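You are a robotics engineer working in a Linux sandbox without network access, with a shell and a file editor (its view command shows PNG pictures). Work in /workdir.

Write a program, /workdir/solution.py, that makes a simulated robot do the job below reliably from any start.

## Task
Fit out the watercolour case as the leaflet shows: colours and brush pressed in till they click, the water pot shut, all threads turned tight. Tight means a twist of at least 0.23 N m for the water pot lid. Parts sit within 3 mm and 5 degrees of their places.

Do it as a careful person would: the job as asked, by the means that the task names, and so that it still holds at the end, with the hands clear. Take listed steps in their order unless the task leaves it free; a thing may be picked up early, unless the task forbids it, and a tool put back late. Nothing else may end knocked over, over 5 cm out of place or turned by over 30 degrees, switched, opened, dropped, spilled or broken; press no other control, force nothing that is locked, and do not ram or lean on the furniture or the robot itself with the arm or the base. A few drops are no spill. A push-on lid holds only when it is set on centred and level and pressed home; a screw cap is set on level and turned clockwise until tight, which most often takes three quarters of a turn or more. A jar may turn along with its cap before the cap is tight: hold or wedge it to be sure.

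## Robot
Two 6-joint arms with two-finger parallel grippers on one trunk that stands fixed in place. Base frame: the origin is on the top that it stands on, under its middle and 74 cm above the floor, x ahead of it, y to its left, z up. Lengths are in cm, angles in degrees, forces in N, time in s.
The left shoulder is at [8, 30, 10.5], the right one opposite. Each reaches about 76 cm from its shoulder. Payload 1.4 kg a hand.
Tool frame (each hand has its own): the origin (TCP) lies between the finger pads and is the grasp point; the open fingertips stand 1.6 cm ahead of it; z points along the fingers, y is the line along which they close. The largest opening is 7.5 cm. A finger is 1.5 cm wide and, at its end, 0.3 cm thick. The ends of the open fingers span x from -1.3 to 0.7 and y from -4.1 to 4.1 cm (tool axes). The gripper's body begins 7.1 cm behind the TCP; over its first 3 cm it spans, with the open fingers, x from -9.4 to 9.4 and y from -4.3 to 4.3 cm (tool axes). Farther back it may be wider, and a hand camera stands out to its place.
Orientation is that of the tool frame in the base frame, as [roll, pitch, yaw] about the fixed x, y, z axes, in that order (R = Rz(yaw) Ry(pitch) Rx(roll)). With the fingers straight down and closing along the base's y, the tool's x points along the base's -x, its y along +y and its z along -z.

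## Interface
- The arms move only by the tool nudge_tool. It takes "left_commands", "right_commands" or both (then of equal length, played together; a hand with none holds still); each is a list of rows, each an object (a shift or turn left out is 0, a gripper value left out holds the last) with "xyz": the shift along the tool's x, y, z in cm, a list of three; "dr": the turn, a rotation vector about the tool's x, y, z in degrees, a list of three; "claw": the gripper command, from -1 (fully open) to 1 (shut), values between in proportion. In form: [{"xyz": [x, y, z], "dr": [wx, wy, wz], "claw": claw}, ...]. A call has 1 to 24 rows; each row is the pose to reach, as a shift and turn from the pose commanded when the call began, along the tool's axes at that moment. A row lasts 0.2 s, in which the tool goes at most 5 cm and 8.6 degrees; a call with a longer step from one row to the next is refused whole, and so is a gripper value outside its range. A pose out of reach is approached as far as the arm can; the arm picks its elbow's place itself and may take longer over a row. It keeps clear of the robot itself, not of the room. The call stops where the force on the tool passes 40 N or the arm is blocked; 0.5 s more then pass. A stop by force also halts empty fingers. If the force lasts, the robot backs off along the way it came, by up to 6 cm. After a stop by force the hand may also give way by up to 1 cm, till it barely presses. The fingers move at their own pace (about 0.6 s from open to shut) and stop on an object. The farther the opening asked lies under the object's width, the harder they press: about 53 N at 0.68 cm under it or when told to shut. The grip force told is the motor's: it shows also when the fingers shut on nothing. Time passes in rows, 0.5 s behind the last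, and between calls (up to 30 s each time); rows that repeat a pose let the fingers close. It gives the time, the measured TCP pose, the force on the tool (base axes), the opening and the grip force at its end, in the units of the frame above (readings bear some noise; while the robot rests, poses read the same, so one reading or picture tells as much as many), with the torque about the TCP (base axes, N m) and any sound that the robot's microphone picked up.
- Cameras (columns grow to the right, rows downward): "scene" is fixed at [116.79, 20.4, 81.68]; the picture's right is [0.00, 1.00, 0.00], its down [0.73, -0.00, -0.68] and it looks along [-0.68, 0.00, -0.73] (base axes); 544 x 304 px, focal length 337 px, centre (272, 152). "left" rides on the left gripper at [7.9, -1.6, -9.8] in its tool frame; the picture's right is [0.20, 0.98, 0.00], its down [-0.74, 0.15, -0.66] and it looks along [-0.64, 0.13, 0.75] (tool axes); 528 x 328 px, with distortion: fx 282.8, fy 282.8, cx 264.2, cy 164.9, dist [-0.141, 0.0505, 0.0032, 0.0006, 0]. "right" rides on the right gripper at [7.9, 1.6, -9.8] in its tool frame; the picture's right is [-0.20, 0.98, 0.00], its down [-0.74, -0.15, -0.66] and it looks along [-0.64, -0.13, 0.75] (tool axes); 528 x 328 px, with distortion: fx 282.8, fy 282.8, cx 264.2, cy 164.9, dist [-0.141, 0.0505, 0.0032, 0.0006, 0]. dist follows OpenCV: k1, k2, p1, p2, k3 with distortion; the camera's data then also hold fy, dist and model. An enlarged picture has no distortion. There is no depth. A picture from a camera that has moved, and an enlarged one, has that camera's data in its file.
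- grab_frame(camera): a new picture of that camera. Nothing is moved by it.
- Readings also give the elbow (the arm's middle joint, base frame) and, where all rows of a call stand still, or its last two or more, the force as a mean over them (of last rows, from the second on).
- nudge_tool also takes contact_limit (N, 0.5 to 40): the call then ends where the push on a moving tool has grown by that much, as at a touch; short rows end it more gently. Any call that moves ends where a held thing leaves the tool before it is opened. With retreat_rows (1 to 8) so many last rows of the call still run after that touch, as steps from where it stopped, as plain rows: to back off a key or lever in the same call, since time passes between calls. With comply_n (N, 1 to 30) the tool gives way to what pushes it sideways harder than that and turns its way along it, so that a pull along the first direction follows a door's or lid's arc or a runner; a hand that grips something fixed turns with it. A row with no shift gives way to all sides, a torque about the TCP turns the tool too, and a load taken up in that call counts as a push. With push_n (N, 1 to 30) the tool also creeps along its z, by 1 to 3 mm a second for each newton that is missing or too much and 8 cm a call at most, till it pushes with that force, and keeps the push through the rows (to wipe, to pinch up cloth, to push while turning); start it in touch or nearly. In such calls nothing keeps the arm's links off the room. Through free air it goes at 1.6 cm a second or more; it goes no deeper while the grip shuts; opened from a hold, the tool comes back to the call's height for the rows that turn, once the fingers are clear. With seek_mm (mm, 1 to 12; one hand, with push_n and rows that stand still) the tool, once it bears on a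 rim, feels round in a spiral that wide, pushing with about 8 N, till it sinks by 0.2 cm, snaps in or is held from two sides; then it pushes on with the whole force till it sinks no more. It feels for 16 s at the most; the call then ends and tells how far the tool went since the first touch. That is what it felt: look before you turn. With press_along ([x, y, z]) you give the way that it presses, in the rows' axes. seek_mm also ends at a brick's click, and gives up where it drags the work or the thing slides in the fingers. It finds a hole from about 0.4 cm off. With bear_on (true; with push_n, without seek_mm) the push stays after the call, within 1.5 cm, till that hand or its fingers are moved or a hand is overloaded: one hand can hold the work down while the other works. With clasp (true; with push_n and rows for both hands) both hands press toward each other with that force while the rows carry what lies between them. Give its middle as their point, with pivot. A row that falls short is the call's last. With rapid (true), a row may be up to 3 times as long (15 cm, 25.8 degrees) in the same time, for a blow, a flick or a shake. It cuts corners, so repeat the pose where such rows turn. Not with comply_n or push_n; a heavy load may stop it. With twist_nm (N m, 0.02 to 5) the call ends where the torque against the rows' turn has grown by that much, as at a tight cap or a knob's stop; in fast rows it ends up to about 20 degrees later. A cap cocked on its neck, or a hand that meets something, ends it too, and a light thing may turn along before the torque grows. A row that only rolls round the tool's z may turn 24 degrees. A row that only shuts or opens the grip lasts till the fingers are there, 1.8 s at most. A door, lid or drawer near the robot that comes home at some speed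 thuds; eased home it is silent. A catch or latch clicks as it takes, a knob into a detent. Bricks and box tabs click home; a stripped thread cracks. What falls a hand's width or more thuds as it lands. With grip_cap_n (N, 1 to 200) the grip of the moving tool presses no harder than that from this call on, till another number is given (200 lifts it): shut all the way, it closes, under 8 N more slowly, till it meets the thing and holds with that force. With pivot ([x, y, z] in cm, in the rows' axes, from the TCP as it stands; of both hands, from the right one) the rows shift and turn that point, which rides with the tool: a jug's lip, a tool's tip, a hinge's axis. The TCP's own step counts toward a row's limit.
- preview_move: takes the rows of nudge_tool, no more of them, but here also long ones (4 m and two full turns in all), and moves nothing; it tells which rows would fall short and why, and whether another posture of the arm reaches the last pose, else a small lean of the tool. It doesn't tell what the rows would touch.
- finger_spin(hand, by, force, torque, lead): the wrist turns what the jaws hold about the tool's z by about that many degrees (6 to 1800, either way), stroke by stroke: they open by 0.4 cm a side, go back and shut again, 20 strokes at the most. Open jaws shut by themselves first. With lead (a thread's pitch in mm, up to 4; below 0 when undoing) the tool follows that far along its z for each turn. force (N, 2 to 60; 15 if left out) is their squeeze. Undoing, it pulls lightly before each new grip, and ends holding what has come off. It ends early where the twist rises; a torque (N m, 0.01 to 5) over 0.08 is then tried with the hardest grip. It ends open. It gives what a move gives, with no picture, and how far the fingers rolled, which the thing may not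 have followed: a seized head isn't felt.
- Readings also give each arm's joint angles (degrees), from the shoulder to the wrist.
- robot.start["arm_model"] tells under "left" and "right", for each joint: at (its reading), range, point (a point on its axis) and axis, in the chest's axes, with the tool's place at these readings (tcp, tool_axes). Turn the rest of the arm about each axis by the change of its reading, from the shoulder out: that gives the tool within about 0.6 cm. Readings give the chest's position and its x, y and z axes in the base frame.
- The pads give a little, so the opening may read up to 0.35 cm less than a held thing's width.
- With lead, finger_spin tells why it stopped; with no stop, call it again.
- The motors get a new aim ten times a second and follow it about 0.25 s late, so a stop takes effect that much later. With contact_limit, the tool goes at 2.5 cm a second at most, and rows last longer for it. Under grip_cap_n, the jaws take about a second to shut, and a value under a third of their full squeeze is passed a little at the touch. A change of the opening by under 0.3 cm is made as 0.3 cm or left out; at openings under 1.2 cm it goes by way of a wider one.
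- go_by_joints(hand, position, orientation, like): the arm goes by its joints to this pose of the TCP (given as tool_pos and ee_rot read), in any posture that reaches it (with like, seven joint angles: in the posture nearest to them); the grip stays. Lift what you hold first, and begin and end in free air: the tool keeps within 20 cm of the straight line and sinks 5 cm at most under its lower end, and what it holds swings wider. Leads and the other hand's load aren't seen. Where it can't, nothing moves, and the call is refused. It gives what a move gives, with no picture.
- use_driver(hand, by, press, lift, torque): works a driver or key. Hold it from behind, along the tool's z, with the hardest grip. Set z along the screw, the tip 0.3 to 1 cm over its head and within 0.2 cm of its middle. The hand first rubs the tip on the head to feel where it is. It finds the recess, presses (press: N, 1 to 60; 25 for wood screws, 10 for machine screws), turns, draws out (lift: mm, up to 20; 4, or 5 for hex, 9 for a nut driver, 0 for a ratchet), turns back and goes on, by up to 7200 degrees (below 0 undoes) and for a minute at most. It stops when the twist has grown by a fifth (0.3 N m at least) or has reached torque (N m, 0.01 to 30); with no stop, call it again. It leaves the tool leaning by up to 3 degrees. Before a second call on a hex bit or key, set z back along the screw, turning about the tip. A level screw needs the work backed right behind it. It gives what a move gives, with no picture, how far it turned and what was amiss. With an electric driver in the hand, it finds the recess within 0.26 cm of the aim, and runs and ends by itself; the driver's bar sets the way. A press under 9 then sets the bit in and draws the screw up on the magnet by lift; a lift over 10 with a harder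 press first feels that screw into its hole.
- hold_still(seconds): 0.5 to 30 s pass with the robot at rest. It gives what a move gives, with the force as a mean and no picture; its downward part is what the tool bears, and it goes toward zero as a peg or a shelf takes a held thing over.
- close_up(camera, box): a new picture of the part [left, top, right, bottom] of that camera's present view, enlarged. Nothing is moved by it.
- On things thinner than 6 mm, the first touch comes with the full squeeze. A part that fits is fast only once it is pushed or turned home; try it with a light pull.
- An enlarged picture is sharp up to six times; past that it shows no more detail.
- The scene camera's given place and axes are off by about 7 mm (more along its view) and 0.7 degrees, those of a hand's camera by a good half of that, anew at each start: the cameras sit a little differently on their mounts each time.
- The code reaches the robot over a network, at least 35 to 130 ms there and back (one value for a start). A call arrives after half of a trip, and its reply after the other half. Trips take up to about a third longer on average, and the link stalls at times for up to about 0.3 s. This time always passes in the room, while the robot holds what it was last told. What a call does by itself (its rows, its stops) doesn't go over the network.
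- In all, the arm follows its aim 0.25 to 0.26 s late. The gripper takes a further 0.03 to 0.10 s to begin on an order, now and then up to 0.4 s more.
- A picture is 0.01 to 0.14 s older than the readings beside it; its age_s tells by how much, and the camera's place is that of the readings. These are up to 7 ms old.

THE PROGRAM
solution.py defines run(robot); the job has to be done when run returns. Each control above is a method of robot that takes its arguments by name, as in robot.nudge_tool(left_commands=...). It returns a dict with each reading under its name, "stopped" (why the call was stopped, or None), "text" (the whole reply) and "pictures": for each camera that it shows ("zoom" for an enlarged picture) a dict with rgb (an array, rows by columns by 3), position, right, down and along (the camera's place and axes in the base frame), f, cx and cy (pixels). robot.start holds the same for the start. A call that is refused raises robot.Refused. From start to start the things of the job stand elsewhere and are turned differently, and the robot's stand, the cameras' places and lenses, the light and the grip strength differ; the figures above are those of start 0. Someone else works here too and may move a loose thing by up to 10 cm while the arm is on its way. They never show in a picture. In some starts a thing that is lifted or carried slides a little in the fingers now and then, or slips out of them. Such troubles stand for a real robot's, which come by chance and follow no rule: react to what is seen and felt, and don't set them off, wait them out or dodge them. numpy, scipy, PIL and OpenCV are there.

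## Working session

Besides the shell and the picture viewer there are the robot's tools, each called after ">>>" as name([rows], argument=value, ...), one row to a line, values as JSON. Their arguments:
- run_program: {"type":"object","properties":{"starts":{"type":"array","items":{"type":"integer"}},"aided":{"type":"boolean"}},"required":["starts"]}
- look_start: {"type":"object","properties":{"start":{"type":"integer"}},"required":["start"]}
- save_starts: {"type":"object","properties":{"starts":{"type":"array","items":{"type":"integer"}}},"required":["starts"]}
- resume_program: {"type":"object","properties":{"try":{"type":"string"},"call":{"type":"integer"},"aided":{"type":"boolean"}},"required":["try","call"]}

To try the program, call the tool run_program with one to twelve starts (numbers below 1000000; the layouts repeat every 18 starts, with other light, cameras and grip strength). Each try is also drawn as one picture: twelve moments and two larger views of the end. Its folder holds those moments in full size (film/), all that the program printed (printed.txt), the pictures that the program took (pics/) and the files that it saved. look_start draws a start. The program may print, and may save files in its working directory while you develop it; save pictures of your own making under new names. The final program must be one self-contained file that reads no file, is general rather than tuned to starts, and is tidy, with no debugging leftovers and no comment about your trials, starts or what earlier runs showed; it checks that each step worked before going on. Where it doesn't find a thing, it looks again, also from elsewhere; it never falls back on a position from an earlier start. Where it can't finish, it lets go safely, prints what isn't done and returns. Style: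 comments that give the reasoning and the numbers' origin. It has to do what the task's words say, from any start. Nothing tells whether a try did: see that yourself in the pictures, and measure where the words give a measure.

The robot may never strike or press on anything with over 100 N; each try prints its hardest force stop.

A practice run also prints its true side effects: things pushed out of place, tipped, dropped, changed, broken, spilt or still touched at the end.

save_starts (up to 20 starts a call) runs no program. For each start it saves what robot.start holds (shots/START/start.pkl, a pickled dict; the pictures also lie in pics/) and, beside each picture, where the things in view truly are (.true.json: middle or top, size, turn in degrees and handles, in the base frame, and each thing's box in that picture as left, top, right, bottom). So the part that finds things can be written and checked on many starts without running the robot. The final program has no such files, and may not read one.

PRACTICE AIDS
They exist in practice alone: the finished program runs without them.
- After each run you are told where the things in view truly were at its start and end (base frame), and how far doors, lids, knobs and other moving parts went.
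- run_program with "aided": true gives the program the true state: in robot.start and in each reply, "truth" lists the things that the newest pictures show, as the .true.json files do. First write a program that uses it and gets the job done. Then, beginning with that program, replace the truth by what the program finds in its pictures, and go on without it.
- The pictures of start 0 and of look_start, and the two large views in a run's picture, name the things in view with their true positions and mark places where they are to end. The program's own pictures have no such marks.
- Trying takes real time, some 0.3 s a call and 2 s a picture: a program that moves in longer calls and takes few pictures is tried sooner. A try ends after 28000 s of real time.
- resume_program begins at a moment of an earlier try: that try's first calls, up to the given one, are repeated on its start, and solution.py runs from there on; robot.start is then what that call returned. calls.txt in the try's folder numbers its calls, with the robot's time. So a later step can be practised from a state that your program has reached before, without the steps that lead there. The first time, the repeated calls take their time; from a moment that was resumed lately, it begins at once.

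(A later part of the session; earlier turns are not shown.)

```bash
cd /workdir; ls; ls src dev tmp | head -100; wc -l src/*.py dev/*.py; cat src/a_geometry.py src/b_things.py
```

```text
dev
pics
py
runs
shots
solution.py
src
start0
tmp
dev:
data.py
e1.py
e2.py
e3.py
e4.py
e5.py
explib.py
layouts.py
lib.py
log.py
vis0.py

src:
a_geometry.py
b_things.py
c1_view.py
c2_find.py
e_plan.py
f_hand.py

tmp:
ba.pkl
cams.pkl
cols.pkl
f1.py
fits.pkl
g1.py
g2.py
g3.py
g4.py
g5.py
k1.py
k2.py
kin0.py
l0.png
l1.png
lay.py
m0.png
m1.png
mont.py
obs.pkl
reach.py
s1.py
t1.py
t10.py
t11.py
t12.py
t13.py
t14.py
t15.py
t16.py
t2.py
t3.py
t4.py
t5.py
t6.py
t7.py
t8.py
t9.py
  158 src/a_geometry.py
   63 src/b_things.py
  100 src/c1_view.py
  306 src/c2_find.py
  142 src/e_plan.py
  110 src/f_hand.py
   11 dev/data.py
   22 dev/e1.py
   26 dev/e2.py
   27 dev/e3.py
   36 dev/e4.py
   58 dev/e5.py
   94 dev/explib.py
    2 dev/layouts.py
   17 dev/lib.py
    7 dev/log.py
   29 dev/vis0.py
 1208 total
import itertools

import cv2
import numpy as np
from scipy.ndimage import gaussian_filter1d, map_coordinates
from scipy.optimize import least_squares, linear_sum_assignment
from scipy.spatial.transform import Rotation

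# ======================================================================================
# Geometry. Lengths are in cm, angles in degrees; a pose is a 4x4 matrix, and most of the
# helpers also take stacks of them.
# ======================================================================================

inv, norm = np.linalg.inv, np.linalg.norm
UP = np.array([0.0, 0.0, 1.0])


class Trouble(Exception):
    """A step did not work; the message says which."""


def rot(axis, angle):
    """Rotation about the x, y or z axis (0, 1, 2)."""
    c, s = np.cos(np.radians(angle)), np.sin(np.radians(angle))
    i, j = (axis + 1) % 3, (axis + 2) % 3
    R = np.zeros(np.shape(angle) + (3, 3))
    R[..., axis, axis] = 1
    R[..., i, i], R[..., j, j], R[..., j, i], R[..., i, j] = c, c, s, -s
    return R


def pose(R=np.eye(3), p=(0, 0, 0)):
    T = np.zeros(np.broadcast_shapes(np.shape(R)[:-2], np.shape(p)[:-1]) + (4, 4))
    T[..., :3, :3], T[..., :3, 3], T[..., 3, 3] = R, p, 1
    return T


def level(x, y, z=0.0, yaw=0.0):
    """An upright pose."""
    return pose(rot(2, yaw), np.stack(np.broadcast_arrays(x, y, z), -1))


def twist(x):
    """The pose of a shift x[:3] and a rotation vector x[3:6]."""
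    return pose(cv2.Rodrigues(np.radians(np.asarray(x[3:6], float)))[0], x[:3])


def untwist(T):
    return np.concatenate([T[..., :3, 3], Rotation.from_matrix(T[..., :3, :3]).as_rotvec(degrees=True)], -1)


def carry(T, points):
    """Points (n, 3) or one point of the frame T, in the frame that T is given in."""
    points = np.asarray(points, float)
    if points.ndim == 1:
        return T[..., :3, :3] @ points + T[..., :3, 3]
    return points @ np.swapaxes(T[..., :3, :3], -1, -2) + T[..., None, :3, 3]


def shifted(T, by):
    return pose(T[..., :3, :3], T[..., :3, 3] + by)


def between(A, B, parts):
    """Poses at these parts of the straight way from A to B."""
    turn = Rotation.from_matrix(B[:3, :3] @ A[:3, :3].T).as_rotvec()
    parts = np.asarray(parts, float)[:, None]
    return pose(Rotation.from_rotvec(turn * parts).as_matrix() @ A[:3, :3],
                A[:3, 3] + (B[:3, 3] - A[:3, 3]) * parts)


def bearing(v):
    return np.degrees(np.arctan2(v[..., 1], v[..., 0]))


def yaw_of(T):
    return bearing(T[..., :3, 0])


def lean_of(T):
    return np.degrees(np.arccos(np.clip(T[..., 2, 2], -1, 1)))


def wrap(angle, period=360):
    return (angle + period / 2) % period - period / 2


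def heading(angle):
    return rot(2, angle)[..., 0]


def grid(*axes):
    """All combinations of the values, as one flat array for each axis."""
    return [a.ravel() for a in np.meshgrid(*(np.asarray(a, float) for a in axes), indexing="ij")]


# The arm's links and joint ranges, as robot.start["arm_model"] gives them. The six joints are
# counted so that both arms share one model: waist, shoulder, elbow, wrist pitch, yaw and roll.
MIRROR = {"left": -1, "right": 1}
WAIST = {"left": np.array([6.0, 30.0, 10.5]), "right": np.array([6.0, -30.0, 10.5])}
SHOULDER, UPPER_ARM, FOREARM = np.array([2.0, 0, 0]), 26.4, np.array([24.5, 0, 6.0])
WRIST_LINK, WRIST_TO_TCP = np.array([0, 0, -7.4]), np.array([4.4, 0, 16.625])
LOWEST = np.array([-148, -88, 13.8, -88, -88, -118])  # at 13.8 the elbow is straight
HIGHEST = np.array([148, 118, 175, 88, 88, 118])
FINGERS_DOWN = np.diag([-1.0, 1.0, -1.0])


def tool(point, azimuth, tilt=0.0, roll=0.0):
    """A tool pose: the fingers lean by tilt toward azimuth. At roll 0 they close along a level
    line and the camera rides on the side away from azimuth."""
    return pose(rot(2, azimuth) @ rot(1, -np.asarray(tilt)) @ FINGERS_DOWN @ rot(2, roll), point)


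def links(base, q):
    """Shoulder, elbow and wrist points and the tool pose, for an arm with its waist at base."""
    q = np.moveaxis(np.asarray(q, float), -1, 0)
    waist = base[:3, :3] @ rot(2, q[0])
    shoulder = base[:3, 3] + waist @ SHOULDER
    elbow = shoulder + waist @ rot(1, q[1]) @ (UP * UPPER_ARM)
    wrist = elbow + waist @ rot(1, q[1] + q[2] - 90) @ FOREARM
    pitched = waist @ rot(1, q[1] + q[2] + q[3] - 180)
    R = pitched @ rot(0, -q[4]) @ FINGERS_DOWN @ rot(2, q[5])
    return shoulder, elbow, wrist, pose(R, wrist + pitched @ WRIST_LINK + R @ WRIST_TO_TCP)


def forward(base, q):
    return links(base, q)[3]


def inverse(base, T):
    """The joint angles for a tool pose, elbow up; NaN where the arm is too short."""
    T = inv(base) @ T
    R = T[..., :3, :3]
    w = T[..., :3, 3] - R @ WRIST_TO_TCP
    waist = bearing(w)
    B = rot(2, -waist) @ R @ FINGERS_DOWN
    pitch = np.degrees(np.arctan2(B[..., 0, 2], B[..., 2, 2]))
    yaw = np.degrees(np.arcsin(np.clip(B[..., 1, 2], -1, 1)))
    roll = -np.degrees(np.arctan2(B[..., 1, 0], B[..., 1, 1]))
    w = (rot(2, -waist) @ w[..., None])[..., 0] - SHOULDER - rot(1, pitch) @ WRIST_LINK
    a, b = UPPER_ARM, norm(FOREARM)
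    cosine = ((w ** 2).sum(-1) - a * a - b * b) / (2 * a * b)
    bend = np.arccos(np.where(np.abs(cosine) <= 1, cosine, np.nan))
    shoulder = np.degrees(np.arctan2(w[..., 0], w[..., 2])
                          - np.arctan2(b * np.sin(bend), a + b * np.cos(bend)))
    elbow = np.degrees(bend + np.arctan2(FOREARM[2], FOREARM[0]))
    return np.stack([waist, shoulder, elbow, wrap(pitch + 180 - shoulder - elbow), yaw, roll], -1)


def leeway(q):
    """How far the nearest joint is from the end of its range; negative when out of reach."""
    return np.nan_to_num(np.minimum(q - LOWEST, HIGHEST - q), nan=-99).min(-1)


def jacobian(base, q):
    """The TCP's shift and turn (base axes) for one degree of each joint, a column each."""
    T, moved = forward(base, q), forward(base, q + 0.01 * np.eye(6))
    return untwist(pose(moved[:, :3, :3] @ T[:3, :3].T, moved[:, :3, 3] - T[:3, 3])).T / 0.01


# ======================================================================================
# The things of the job. Sizes are measured in pictures of them. The case's frame lies on the
# table under the middle of its board, with x along its length toward the ring.
# ======================================================================================

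COLOURS = ["yellow", "orange", "red", "pink", "purple", "blue", "teal", "green", "brown", "black"]
# The leaflet lists the back row, then the front row, each from the ring's end.
ORDER = COLOURS[4::-1] + COLOURS[:4:-1]
BOARD = np.array([27.0, 15.0, 1.6])
WELLS = {name: np.array([-10.9 + 3.9 * (i % 5), 4.4 - 5.2 * (i // 5), 1.2])
         for i, name in enumerate(COLOURS)}
LABEL = np.array([1.73, 2.64])  # the colour on a well's floor
BLOCK = np.array([2.2, 3.2, 1.6])
PAINT = np.array([1.9, 2.9])  # the colour on a block's white top
RING, RING_RADIUS, RING_TOP = np.array([10.1, 2.6, 1.6]), 2.45, 2.7
CLIPS, CLIP_TOP = np.array([[-4.3, -5.6, 0.0], [2.7, -5.6, 0.0]]), 3.0
POT_RADIUS, POT_HEIGHT, MOUTH_RADIUS = 2.0, 4.4, 1.5
LID_RADIUS, LID_HEIGHT = 2.1, 1.4
# The brush's frame lies under its axis, halfway between the places that the clips take.
BRUSH_RADIUS, BRUSH_ENDS, HANDLE_END = 0.6, (-8.0, 9.3), 4.5
BRUSH_SEAT, REST_HEIGHT = np.array([-0.8, -5.6, 1.95]), 1.2
LEAFLET, LEAFLET_LEAN, LEAFLET_FOOT = np.array([42.0, 30.0]), 28.0, 19.3
FOOT_PLATE = np.array([7.2, 20.0])  # the dark plate that each arm stands on


def solid(T, centre, half, radius=0.0, margin=0.0):
    """An obstacle: a box in the frame T whose upright edges are rounded by radius."""
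    return inv(T @ pose(p=centre)), np.array(half, float), radius, margin


def solids_of(name, T):
    """The obstacles that stand for a thing at the pose T."""
    if name == "case":
        return [solid(T, UP * BOARD[2] / 2, BOARD / 2),
                solid(T, RING, (0, 0, RING_TOP - RING[2]), RING_RADIUS)] + [
                    solid(T, clip, (0.3, 0.85, CLIP_TOP)) for clip in CLIPS]
    if name == "leaflet":
        # It falls over at a touch and is only seen from afar, hence the margin.
        board = T @ pose(rot(0, -LEAFLET_LEAN))
        return [solid(board, UP * LEAFLET[1] / 2, (LEAFLET[0] / 2, 0.2, LEAFLET[1] / 2), 0, 1.5),
                solid(T, (0, LEAFLET_FOOT / 2, 0), (LEAFLET[0] / 2, LEAFLET_FOOT / 2, 0.4))]
    if name == "pot":
        return [solid(T, UP * POT_HEIGHT / 2, (0, 0, POT_HEIGHT / 2), POT_RADIUS)]
    if name == "lid":
        return [solid(T, UP * LID_HEIGHT / 2, (0, 0, LID_HEIGHT / 2), LID_RADIUS)]
    if name == "brush":
        a, b = BRUSH_ENDS
        return [solid(T, ((a + b) / 2, 0, BRUSH_RADIUS), ((b - a) / 2, BRUSH_RADIUS, BRUSH_RADIUS))]
    if name == "rest":
        return [solid(T, (0, 0, 0.15), (4.1, 1.2, 0.15))] + [
            solid(T, (x, 0, 0.85), (0.6, 1.2, 0.85)) for x in (-3.5, 3.5)]
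    return [solid(T, UP * BLOCK[2] / 2, BLOCK / 2)]


def balls_of(name):
    """Balls (x, y, z, radius) in a thing's frame that stand for it while it is carried."""
    if name == "brush":
        return np.array([[x, 0, BRUSH_RADIUS, BRUSH_RADIUS] for x in np.linspace(*BRUSH_ENDS, 12)])
    if name in ("pot", "lid"):
        return np.array([[*(1.5 * heading(a))[:2], 0.6, 0.6] for a in range(0, 360, 45)])
    return np.array([[x, y, 0.6, 0.6] for x in (-0.6, 0.6) for y in (-1.1, 0, 1.1)])
```

```bash
cd /workdir; cat src/c1_view.py src/c2_find.py
```

```text
# ======================================================================================
# Seeing
# ======================================================================================

class View:
    """A picture with its camera, whose pose T is in the base frame."""

    def __init__(self, picture):
        self.rgb = np.ascontiguousarray(picture["rgb"], np.float32)
        self.size = np.array(self.rgb.shape[1::-1])
        u, _, v = np.linalg.svd(np.array([picture["right"], picture["down"], picture["along"]]).T)
        self.T = pose(u @ v, picture["position"])
        self.f = np.array([picture["f"], picture.get("fy", picture["f"])])
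        self.centre = np.array([picture["cx"], picture["cy"]]) - 0.5  # pixels count from their middle
        self.dist = np.array(picture.get("dist", [0] * 5), float)

    @property
    def eye(self):
        return self.T[:3, 3]

    def pixels(self, points):
        """Where points of the base frame show; far off the picture if they are out of sight."""
        p = (points - self.eye) @ self.T[:3, :3]
        depth = np.maximum(p[..., 2], 1e-3)
        x, y = p[..., 0] / depth, p[..., 1] / depth
        r = np.minimum(x * x + y * y, 2.5)  # the lens's polynomial holds only in its field
        k1, k2, p1, p2, k3 = self.dist
        g = 1 + r * (k1 + r * (k2 + r * k3))
        return np.stack([x * g + 2 * p1 * x * y + p2 * (r + 2 * x * x),
                         y * g + 2 * p2 * x * y + p1 * (r + 2 * y * y)], -1) * self.f + self.centre

    def rays(self, pixels):
        K = np.array([[self.f[0], 0, self.centre[0]], [0, self.f[1], self.centre[1]], [0, 0, 1]])
        flat = cv2.undistortPointsIter(np.array(pixels, float).reshape(-1, 1, 2), K, self.dist, None,
                                       None, (cv2.TERM_CRITERIA_COUNT, 12, 0))[:, 0]
        return (np.c_[flat, np.ones(len(flat))] @ self.T[:3, :3].T).reshape(*np.shape(pixels)[:-1], 3)

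    def on_plane(self, pixels, height):
        """The points at this height that the pixels show."""
        rays = self.rays(pixels)
        return self.eye + rays * ((height - self.eye[2]) / np.minimum(rays[..., 2:], -1e-3))

    def shows(self, points, border=0):
        at = self.pixels(points)
        return ((at >= border) & (at <= self.size - 1 - border)).all(-1)

    def sample(self, pixels, image=None):
        """The colours (or the values of another image) at these pixels; NaN off the picture."""
        image = self.rgb if image is None else image
        at = pixels.reshape(-1, 2).T[::-1]
        planes = [map_coordinates(plane, at, order=1, cval=np.nan)
                  for plane in np.moveaxis(np.atleast_3d(image), -1, 0)]
        return np.stack(planes, -1).reshape(pixels.shape[:-1] + image.shape[2:])

    def scale(self, point):
        """Pixels per cm at a point, across the line of sight."""
        return self.f[0] / max((point - self.eye) @ self.T[:3, 2], 1.0)


def around(T, reach, step, turn=0, turn_step=1):
    """Upright poses on a grid round T."""
    span, turns = np.arange(-reach, reach + 1e-6, step), np.arange(-turn, turn + 1e-6, turn_step)
    x, y, yaw = grid(span, span, turns)
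    return T @ level(x, y, 0, yaw)


def find_leaflet(view, guesses):
    """The leaflet's best pose near the guesses, and how well it matches (1 at best).

    It is white, with six pictures in two rows; the blue of a picture tells white from the wood
    of the table and from the printed case alike. Dark grey is left out, as the arms hide it."""
    printed = [(-13.8, 18.8, 0.15), (0, 18.0, 0.6), (13.3, 18.6, 0.6),
               (-13.8, 4.7, 0.6), (-0.4, 6.2, 0.15), (13.2, 6.1, 0.15)]  # across, up, blue
    marks = [(x + dx, z + dz, blue) for x, z, blue in printed for dx in (-3, 0, 3) for dz in (-0.9, 0.9)]
    marks += [(x, z, 1) for x in (-17, -11, -3, 3, 11, 17) for z in (0.9, 14.5)]
    marks += [(x, 24, 1) for x in (-17, -13, -9, -4, 4, 9, 13, 17)]
    marks += [(x, z, 1) for x, z in ((-3, 12), (3, 11), (-15, 10), (17, 11), (15, 28), (19, 28))]
    marks += [(x, -2.0, 0.55) for x in (-17, -9, 0, 9, 17)]  # the table in front of it
    x, z, blue = np.array(marks).T
    points = np.c_[x, 0 * x, z] @ rot(0, -LEAFLET_LEAN).T
    points[:, 2] = np.maximum(points[:, 2], 0)
    blurred = cv2.GaussianBlur(view.rgb, (0, 0), 0.6 * view.scale(guesses[len(guesses) // 2][:3, 3]))
    plane = np.where((blurred.max(2) < 80) & (np.ptp(blurred, axis=2) < 16), np.nan, blurred[..., 2])

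    def match(poses):
        seen = view.sample(view.pixels(carry(poses, points)), plane)
        known = ~np.isnan(seen)
        count, seen = known.sum(1, keepdims=True), np.nan_to_num(seen)
        a = (seen - seen.sum(1, keepdims=True) / np.maximum(count, 1)) * known
        b = (blue - (blue * known).sum(1, keepdims=True) / np.maximum(count, 1)) * known
        r = (a * b).sum(1) / np.sqrt(((a * a).sum(1) + 2e4) * ((b * b).sum(1) + 0.2))
        facing = ((poses[:, :3, 3] - view.eye) * (poses[:, :3, :3] @ rot(0, -LEAFLET_LEAN))[..., 1]).sum(1) > 0
        return r * facing * np.minimum(count[:, 0] / (0.6 * len(blue)), 1)

    scores = np.concatenate([match(part) for part in np.array_split(guesses, len(guesses) // 5000 + 1)])
    near = np.concatenate([around(guesses[k], 1.5, 0.5, 6, 2) for k in np.argsort(-scores)[:20]])
    scores = match(near)
    return near[scores.argmax()], scores.max()


# The paints as the cameras show them beside a white of 255.
PAINTS = np.array([[252, 240, 50], [250, 158, 32], [228, 42, 32], [251, 168, 210], [121, 53, 174],
                   [42, 87, 217], [32, 190, 194], [71, 165, 42], [155, 86, 38], [42, 38, 38]], float)


def unlikeness(rgb, white):
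    """How far colours are from each of the ten paints; about 1 for a fair match. The hue counts
    most, as the exposure is only known roughly."""
    a, b = np.nan_to_num(rgb, nan=255.0)[..., None, :] * (255 / white) + 25, PAINTS + 25
    top, paint_top = a.max(-1, keepdims=True), b.max(-1, keepdims=True)
    return ((a / top - b / paint_top) ** 2).sum(-1) / 0.2 ** 2 + (np.log(top / paint_top)[..., 0] / 0.3) ** 2


def well_colours(filled):
    """Where the colour of each well lies in the case's frame, and its size."""
    return (np.array([WELLS[c] + UP * BLOCK[2] * (c in filled) for c in COLOURS]),
            np.array([PAINT if c in filled else LABEL for c in COLOURS]))


def find_case(view, guess, reach, turn, filled=()):
    """Search round the guess for the pattern of the ten wells' colours. Gives the best pose and
    its score, to which each colour that is there adds about 0.7."""
    step, pad = 0.4, 32  # cells of a top view; no well lies over 32 cells from the case's middle
    cells = int(reach / step)
    span = step * np.arange(-cells - pad, cells + pad + 1)
    x, y = np.meshgrid(span + guess[0, 3], span + guess[1, 3], indexing="ij")
    spots = well_colours(filled)[0]
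    white = np.percentile(view.rgb.max(2), 97)
    planes = {}
    for z in set(spots[:, 2]):
        at = view.pixels(np.stack([x, y, 0 * x + z], -1))
        seen = ((at >= 0) & (at <= view.size - 1)).all(-1)
        planes[z] = np.zeros(x.shape + (10,), np.float32)
        planes[z][seen] = np.exp(-unlikeness(view.sample(at[seen]), white) / 2)
    # A colour counts by how much it stands out from its surroundings, so plain wood gives nothing.
    maps = [planes[z][..., k] for k, z in enumerate(spots[:, 2])]
    maps = [np.maximum(cv2.blur(m, (3, 3)) - cv2.blur(m, (11, 11)), 0) ** 0.5 for m in maps]
    best, n = (guess, -1), 2 * cells + 1
    for yaw in yaw_of(guess) + np.arange(-turn, turn + 0.1, 2.5):
        offsets = np.round(spots @ rot(2, yaw).T / step).astype(int) + pad
        total = sum(m[i:i + n, j:j + n] for m, (i, j, _) in zip(maps, offsets))
        i, j = np.unravel_index(total.argmax(), total.shape)
        if total[i, j] > best[1]:
            best = level(x[i + pad, 0], y[0, j + pad], 0, yaw), total[i, j]
    return best


def rectangle(size, counts=(5, 7)):
    """Points on the sides of a level rectangle, clear of its corners, and the sides' normals."""
    points, normals = [], []
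    for axis, count in ((1, counts[0]), (0, counts[1])):
        for sign, along in itertools.product((-1, 1), np.linspace(-0.78, 0.78, count)):
            normals.append(np.eye(3)[axis] * sign)
            points.append((normals[-1] + np.eye(3)[1 - axis] * along) * np.r_[size, 0] / 2)
    return np.array(points), np.array(normals)


def across_outline(view, T, points, tangents, inside):
    """The pixels of an outline's points (in the frame T), and its normals in the picture,
    which point away from the points inside."""
    at = view.pixels(carry(T, points))
    along = view.pixels(carry(T, points + 0.01 * tangents)) - at
    across = np.c_[-along[:, 1], along[:, 0]] / (norm(along, axis=1)[:, None] + 1e-9)
    return at, across * np.sign(((at - view.pixels(carry(T, inside))) * across).sum(1))[:, None]


def scan(view, at, across, reach, inner, outer, image=None):
    """Look across an outline for the step from the colour inner toward the colour outer. Gives
    the pixels found, and which of them can be trusted."""
    steps = np.arange(-np.ceil(reach) - 3, np.ceil(reach) + 3.1, 0.5)
    colours = view.sample(at[:, None] + across[:, None] * steps[:, None], image)
    shape = (len(at), colours.shape[2])
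    inner, contrast = np.broadcast_to(inner, shape), np.broadcast_to(np.subtract(outer, inner), shape)
    size = np.maximum(norm(contrast, axis=1), 1)[:, None]
    mix = ((colours - inner[:, None]) * contrast[:, None]).sum(2) / size ** 2
    slope = np.nan_to_num(gaussian_filter1d(mix, 1.3, axis=1, order=1))
    # Of several steps the right one has the inner colour just behind it.
    behind = np.nan_to_num(norm(colours - inner[:, None], axis=2) / size, nan=9)
    behind = np.minimum(np.roll(behind, 4, axis=1), np.roll(behind, 6, axis=1))
    rows, k = np.arange(len(at)), (slope * (behind < 0.33))[:, 6:-6].argmax(1) + 6
    before, peak, after = slope[rows, k - 1], slope[rows, k], slope[rows, k + 1]
    offset = steps[k] + 0.25 * (after - before) / np.maximum(2 * peak - before - after, 1e-6)
    rise = np.max([mix[rows, k + d] for d in (2, 3, 4, 5)], axis=0)
    good = (peak > 0.045) & (peak >= np.maximum(before, after)) & (behind[rows, k] < 0.33) & (rise > 0.5)
    return at + across * np.clip(offset, -reach - 1, reach + 1)[:, None], good


class Fit:
    """A thing's pose T, fitted to the edges of a picture; share is the part of its outline that
    was found where it should be."""

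    def __init__(self, view, T, edges, spread, reach):
        """edges(T, reach) gives outline points in the thing's frame, their normals in the picture
        and what scan found. spread is how far T may be off (shifts and turns in its own frame),
        reach the same in pixels."""
        # A seventh unknown: blur moves an edge toward its dark side, by 0.35 pixels or so.
        spread, x = np.r_[np.maximum(spread, 1e-4), 0.12], np.zeros(7)
        self.T, self.share = T, 0.0
        for window in (reach, max(reach / 2, 2.5), 2.5, 1.5):
            points, across, found, good = edges(self.T, window)
            self.agree = np.zeros(len(good), bool)
            if good.sum() < 6:
                return

            def misses(x):
                at = view.pixels(carry(T @ twist(x * spread), points[good]))
                return ((at - found[good]) * across[good]).sum(1) - 0.35 + x[6] * spread[6]

            # Gauss-Newton, with less weight on edges that lie far from the outline.
            for _ in range(4):
                r = misses(x)
                J = np.array([misses(x + 0.01 * e) - r for e in np.eye(7)]).T / 0.01
                soft = max(0.3, 1.5 * np.median(np.abs(r)))
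                weight = 1 / (1 + (r / soft) ** 2) / (2 * soft) ** 2
                H = J.T @ (J * weight[:, None])
                x = x - np.linalg.solve(H + np.eye(7), J.T @ (weight * r) + x)
            self.T = T @ twist(x * spread)
        r = np.abs(misses(x))
        self.agree[good] = r < 1.0
        self.share, self.error, self.strain = self.agree.mean(), np.median(r), norm(x)
        self.covariance = (inv(H + np.eye(7)) * np.outer(spread, spread))[:6, :6]


def colour_within(view, T, centre, size):
    x, y = grid(np.linspace(-0.25, 0.25, 3) * size[0], np.linspace(-0.3, 0.3, 5) * size[1])
    colours = view.sample(view.pixels(carry(T, centre + np.c_[x, y, 0 * x])))
    return np.median(np.nan_to_num(colours, nan=128), axis=0)


def white_round(view, T, centre, size):
    """The colour of the white rim, 0.15 cm wide, round a patch of paint."""
    points = np.concatenate([rectangle(size + k)[0] for k in (0.05, 0.15, 0.25)]) + centre
    colours = np.nan_to_num(view.sample(view.pixels(carry(T, points))))
    return np.maximum(colours[np.argsort(-colours.min(1))[2:14]].mean(0), 1)


def fit_patches(view, T, centres, sizes, spread, reach):
    """Fit the outlines of white-rimmed patches of colour that lie level in the frame T."""
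    sides = [rectangle(size) for size in sizes]
    points = np.concatenate([p + centre for (p, _), centre in zip(sides, centres)])
    normals, count = np.concatenate([n for _, n in sides]), len(sides[0][0])

    def edges(T, window):
        inner = np.array([colour_within(view, T, c, s) for c, s in zip(centres, sizes)])
        white = np.max([white_round(view, T, c, s) for c, s in zip(centres, sizes)], axis=0)
        at, across = across_outline(view, T, points, np.cross(UP, normals), points - 0.1 * normals)
        return points, across, *scan(view, at, across, window, np.repeat(inner, count, 0), white)

    return Fit(view, T, edges, spread, reach)


def fit_block(view, T, spread, reach):
    return fit_patches(view, T, [UP * BLOCK[2]], [PAINT], spread, reach)


def paint_of(view, T):
    """How unlike each of the ten paints the top of the block at T is."""
    return unlikeness(*(f(view, T, UP * BLOCK[2], PAINT) for f in (colour_within, white_round)))


# What is dark about the lid (all of it) and the pot (its mouth): circles, as (radius, height).
DARK = {"lid": [(LID_RADIUS, 0.0), (LID_RADIUS, LID_HEIGHT)], "pot": [(MOUTH_RADIUS, POT_HEIGHT)]}


def silhouette(view, T, name):
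    """The points of the dark circles that lie on their common outline, and the outline's area."""
    spokes = heading(np.arange(0, 360, 10))
    points = np.concatenate([radius * spokes + UP * z for radius, z in DARK[name]])
    at = view.pixels(carry(T, points)).astype(np.float32)
    hull = cv2.convexHull(at, returnPoints=False)[:, 0]
    return points[hull], cv2.contourArea(at[hull])


def fit_round(view, T, name, spread, reach):
    middle = UP * np.mean([z for _, z in DARK[name]])
    red = view.rgb[..., :1]  # wood, metal and white are all bright in red

    def edges(T, window):
        points = silhouette(view, T, name)[0]
        at, across = across_outline(view, T, points, np.cross(UP, points), 0 * points + middle)
        inner = np.median(np.nan_to_num(view.sample(view.pixels(carry(T, (points + middle) / 2)), red)))
        return points, across, *scan(view, at, across, window, [inner], [2 * inner + 50], red)

    return Fit(view, T, edges, spread, reach)


def redness(view):
    """Low for the brush's red handle, high for wood, white and dark things."""
    return 255 * (view.rgb[..., 1:2] + 12) / (view.rgb[..., :1] + 12)


def fit_brush(view, T, spread, reach):
    """Fit the red handle: its two long sides, where it is a plain cylinder, and both its ends."""
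    image, axis = redness(view), UP * BRUSH_RADIUS
    along = np.outer(np.linspace(BRUSH_ENDS[0] + 2.8, HANDLE_END - 0.4, 16), [1, 0, 0]) + axis

    def edges(T, window):
        eye = carry(inv(T), view.eye)
        side = np.cross([1, 0, 0], eye - axis)
        side /= norm(side)
        front = np.cross(side, [1, 0, 0])
        # At each end the outline follows the rim's near half, or the far half if that end faces the camera.
        rim = [np.cos(a) * front + np.sin(a) * side for a in np.radians([-30, -15, 0, 15, 30])]
        ends = [(x * np.eye(3)[0] + axis + radius * np.array(rim) * far, x * 0.9)
                for x, radius, far in ((BRUSH_ENDS[0], 0.45, -1 if eye[0] < BRUSH_ENDS[0] else 1),
                                       (HANDLE_END, BRUSH_RADIUS, 1))]
        points = np.concatenate([along + BRUSH_RADIUS * side, along - BRUSH_RADIUS * side] + [p for p, _ in ends])
        tangents = np.r_[np.tile([1, 0, 0], (32, 1)), np.tile(np.cross([1, 0, 0], rim), (2, 1))]
        inside = np.concatenate([along, along] + [p * [0, 1, 1] + [x, 0, 0] for p, x in ends])
        at, across = across_outline(view, T, points, tangents, inside)
        inner = np.percentile(np.nan_to_num(view.sample(view.pixels(carry(T, along)), image), nan=255), 20)
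        return points, across, *scan(view, at, across, window, [inner], [inner + 110], image)

    return Fit(view, T, edges, spread, reach)


def spots(view, image, thresholds, height, areas):
    """Spots of an image that lie under a threshold: their outlines in pixels, and on the plane at
    this height, if their area there is in range."""
    for threshold in thresholds:
        contours, nesting = cv2.findContours((image < threshold).astype(np.uint8), cv2.RETR_CCOMP, cv2.CHAIN_APPROX_NONE)
        for contour, nest in zip(contours, nesting[0] if contours else ()):
            contour = contour[:, 0]
            if nest[3] >= 0 or not 14 < len(contour) < 900 or contour.min() == 0 or (contour == view.size - 1).any():
                continue
            out = contour - contour.mean(0)  # a contour runs half a pixel inside the edge
            contour = (contour + 0.5 * out / np.maximum(norm(out, axis=1), 1)[:, None])[::len(out) // 60 + 1]
            flat = view.on_plane(contour, height)[:, :2].astype(np.float32)
            if areas[0] < cv2.contourArea(flat) < areas[1]:
                yield contour.astype(np.float32), flat


def grounded(view, T, height):
    """The upright pose on the table at which a thing's point of that height shows as it does at T."""
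    top = view.on_plane(view.pixels(carry(T, UP * height)), height)
    return level(top[0], top[1], 0, yaw_of(T))


def find_blocks(view, hidden):
    """The blocks that stand upright on the table, as (pose, paint_of). hidden tells for a point
    whether something else is seen there."""
    found, tried = [], []
    for channel in (2, 1, 0):
        for _, flat in spots(view, view.rgb[..., channel], (50, 75, 100, 130, 165, 185, 205, 228), BLOCK[2], (3, 8)):
            centre, sides, angle = cv2.minAreaRect(flat)
            T = level(*centre, 0, angle + 90 * (sides[0] > sides[1]))
            if (np.abs(np.sort(sides) / PAINT - 1).max() > 0.3 or cv2.contourArea(flat) < 0.74 * np.prod(sides)
                    or any(norm(T[:3, 3] - B[:3, 3]) < 1.5 for B, _ in found)
                    or sum(norm(T[:3, 3] - p) < 1 for p in tried) > 2 or hidden(carry(T, UP * BLOCK[2]))):
                continue
            tried.append(T[:3, 3])
            fit = fit_block(view, T, (1, 1, 0.02 * view.eye[2], 1, 1, 15), 3)
            if fit.share >= 0.7 and paint_of(view, fit.T).min() < 5:
                found.append((grounded(view, fit.T, BLOCK[2]), paint_of(view, fit.T)))
    return found


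def find_round(view, hidden):
    """The lid and the open pot on the table, as (name, pose, misfit)."""
    found = []
    for contour, flat in spots(view, view.rgb.max(2), (45, 65, 90, 115), 1.0, (5, 45)):
        area, fits = cv2.contourArea(contour), []
        if area < 0.9 * cv2.contourArea(cv2.convexHull(contour)):
            continue
        for name, height in (("lid", LID_HEIGHT / 2), ("pot", POT_HEIGHT)):
            top = view.on_plane(np.array(cv2.minAreaRect(contour)[0]), height)
            T = level(top[0], top[1])
            if abs(np.log(area / silhouette(view, T, name)[1])) < 0.3 and not hidden(top):
                fit = fit_round(view, T, name, (1, 1, 0.012 * view.eye[2], 0, 0, 0), 3)
                if fit.share > 0.75 and fit.strain < 5:
                    fits.append((name, grounded(view, fit.T, height), fit.error + 1 - fit.share + 0.05 * fit.strain))
        found += sorted(fits, key=lambda f: f[2])[:1]
    return found


def find_brush(view, hidden):
    """The brush on its rest or on the table, as (pose, misfit)."""
    found, length = [], HANDLE_END - BRUSH_ENDS[0]
    for _, flat in spots(view, redness(view)[..., 0], (90, 110, 130), REST_HEIGHT + BRUSH_RADIUS, (8, 32)):
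        centre, sides, angle = cv2.minAreaRect(flat)
        if abs(max(sides) / length - 1) > 0.17 or min(sides) > 2.8 or hidden(np.r_[centre, 1.8]):
            continue
        # Its ends differ by the brown hair beyond one of them.
        poses = [level(*centre, REST_HEIGHT, angle + 90 * (sides[0] < sides[1]) + turn)
                 @ level(-(HANDLE_END + BRUSH_ENDS[0]) / 2, 0) for turn in (0, 180)]
        hair = [np.nan_to_num(view.sample(view.pixels(carry(T, [[x, 0, BRUSH_RADIUS] for x in (6.8, 7.2, 7.6)])))[:, 1],
                              nan=160).mean() for T in poses]
        if min(hair) < 0.72 * max(hair):
            fit = fit_brush(view, poses[np.argmin(hair)], (1, 1, 0.3, 0, 0.5, 5), 4)
            if fit.share > 0.6:
                found.append((level(*fit.T[:3, 3], yaw_of(fit.T)), 1 - fit.share))
    return found


def find_foot_plates(view):
    """The shift in pixels that lays the outlines of the arms' dark foot plates onto the picture."""
    points, normals = rectangle(FOOT_PLATE, (4, 10))
    inner, outer = (view.pixels(np.concatenate([points + k * normals + at * [1, 1, 0] + 0.5 * UP for at in WAIST.values()]))
                    for k in (-0.7, 0.7))
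    shifts = np.array(grid(*[np.arange(-16, 16.1, 0.5)] * 2)).T  # three times the camera's 0.7 degrees
    inner, outer = (view.sample(at + shifts[:, None]) for at in (inner, outer))
    wood = np.clip((outer[..., 0] - outer[..., 2]) / 40, 0, 1)
    score = np.nansum(np.clip(outer[..., 0] / (inner[..., 0] + 20) - 1, 0, 1) * wood, axis=1)
    return shifts[(score - (shifts ** 2).sum(1) / 100).argmax()]
```

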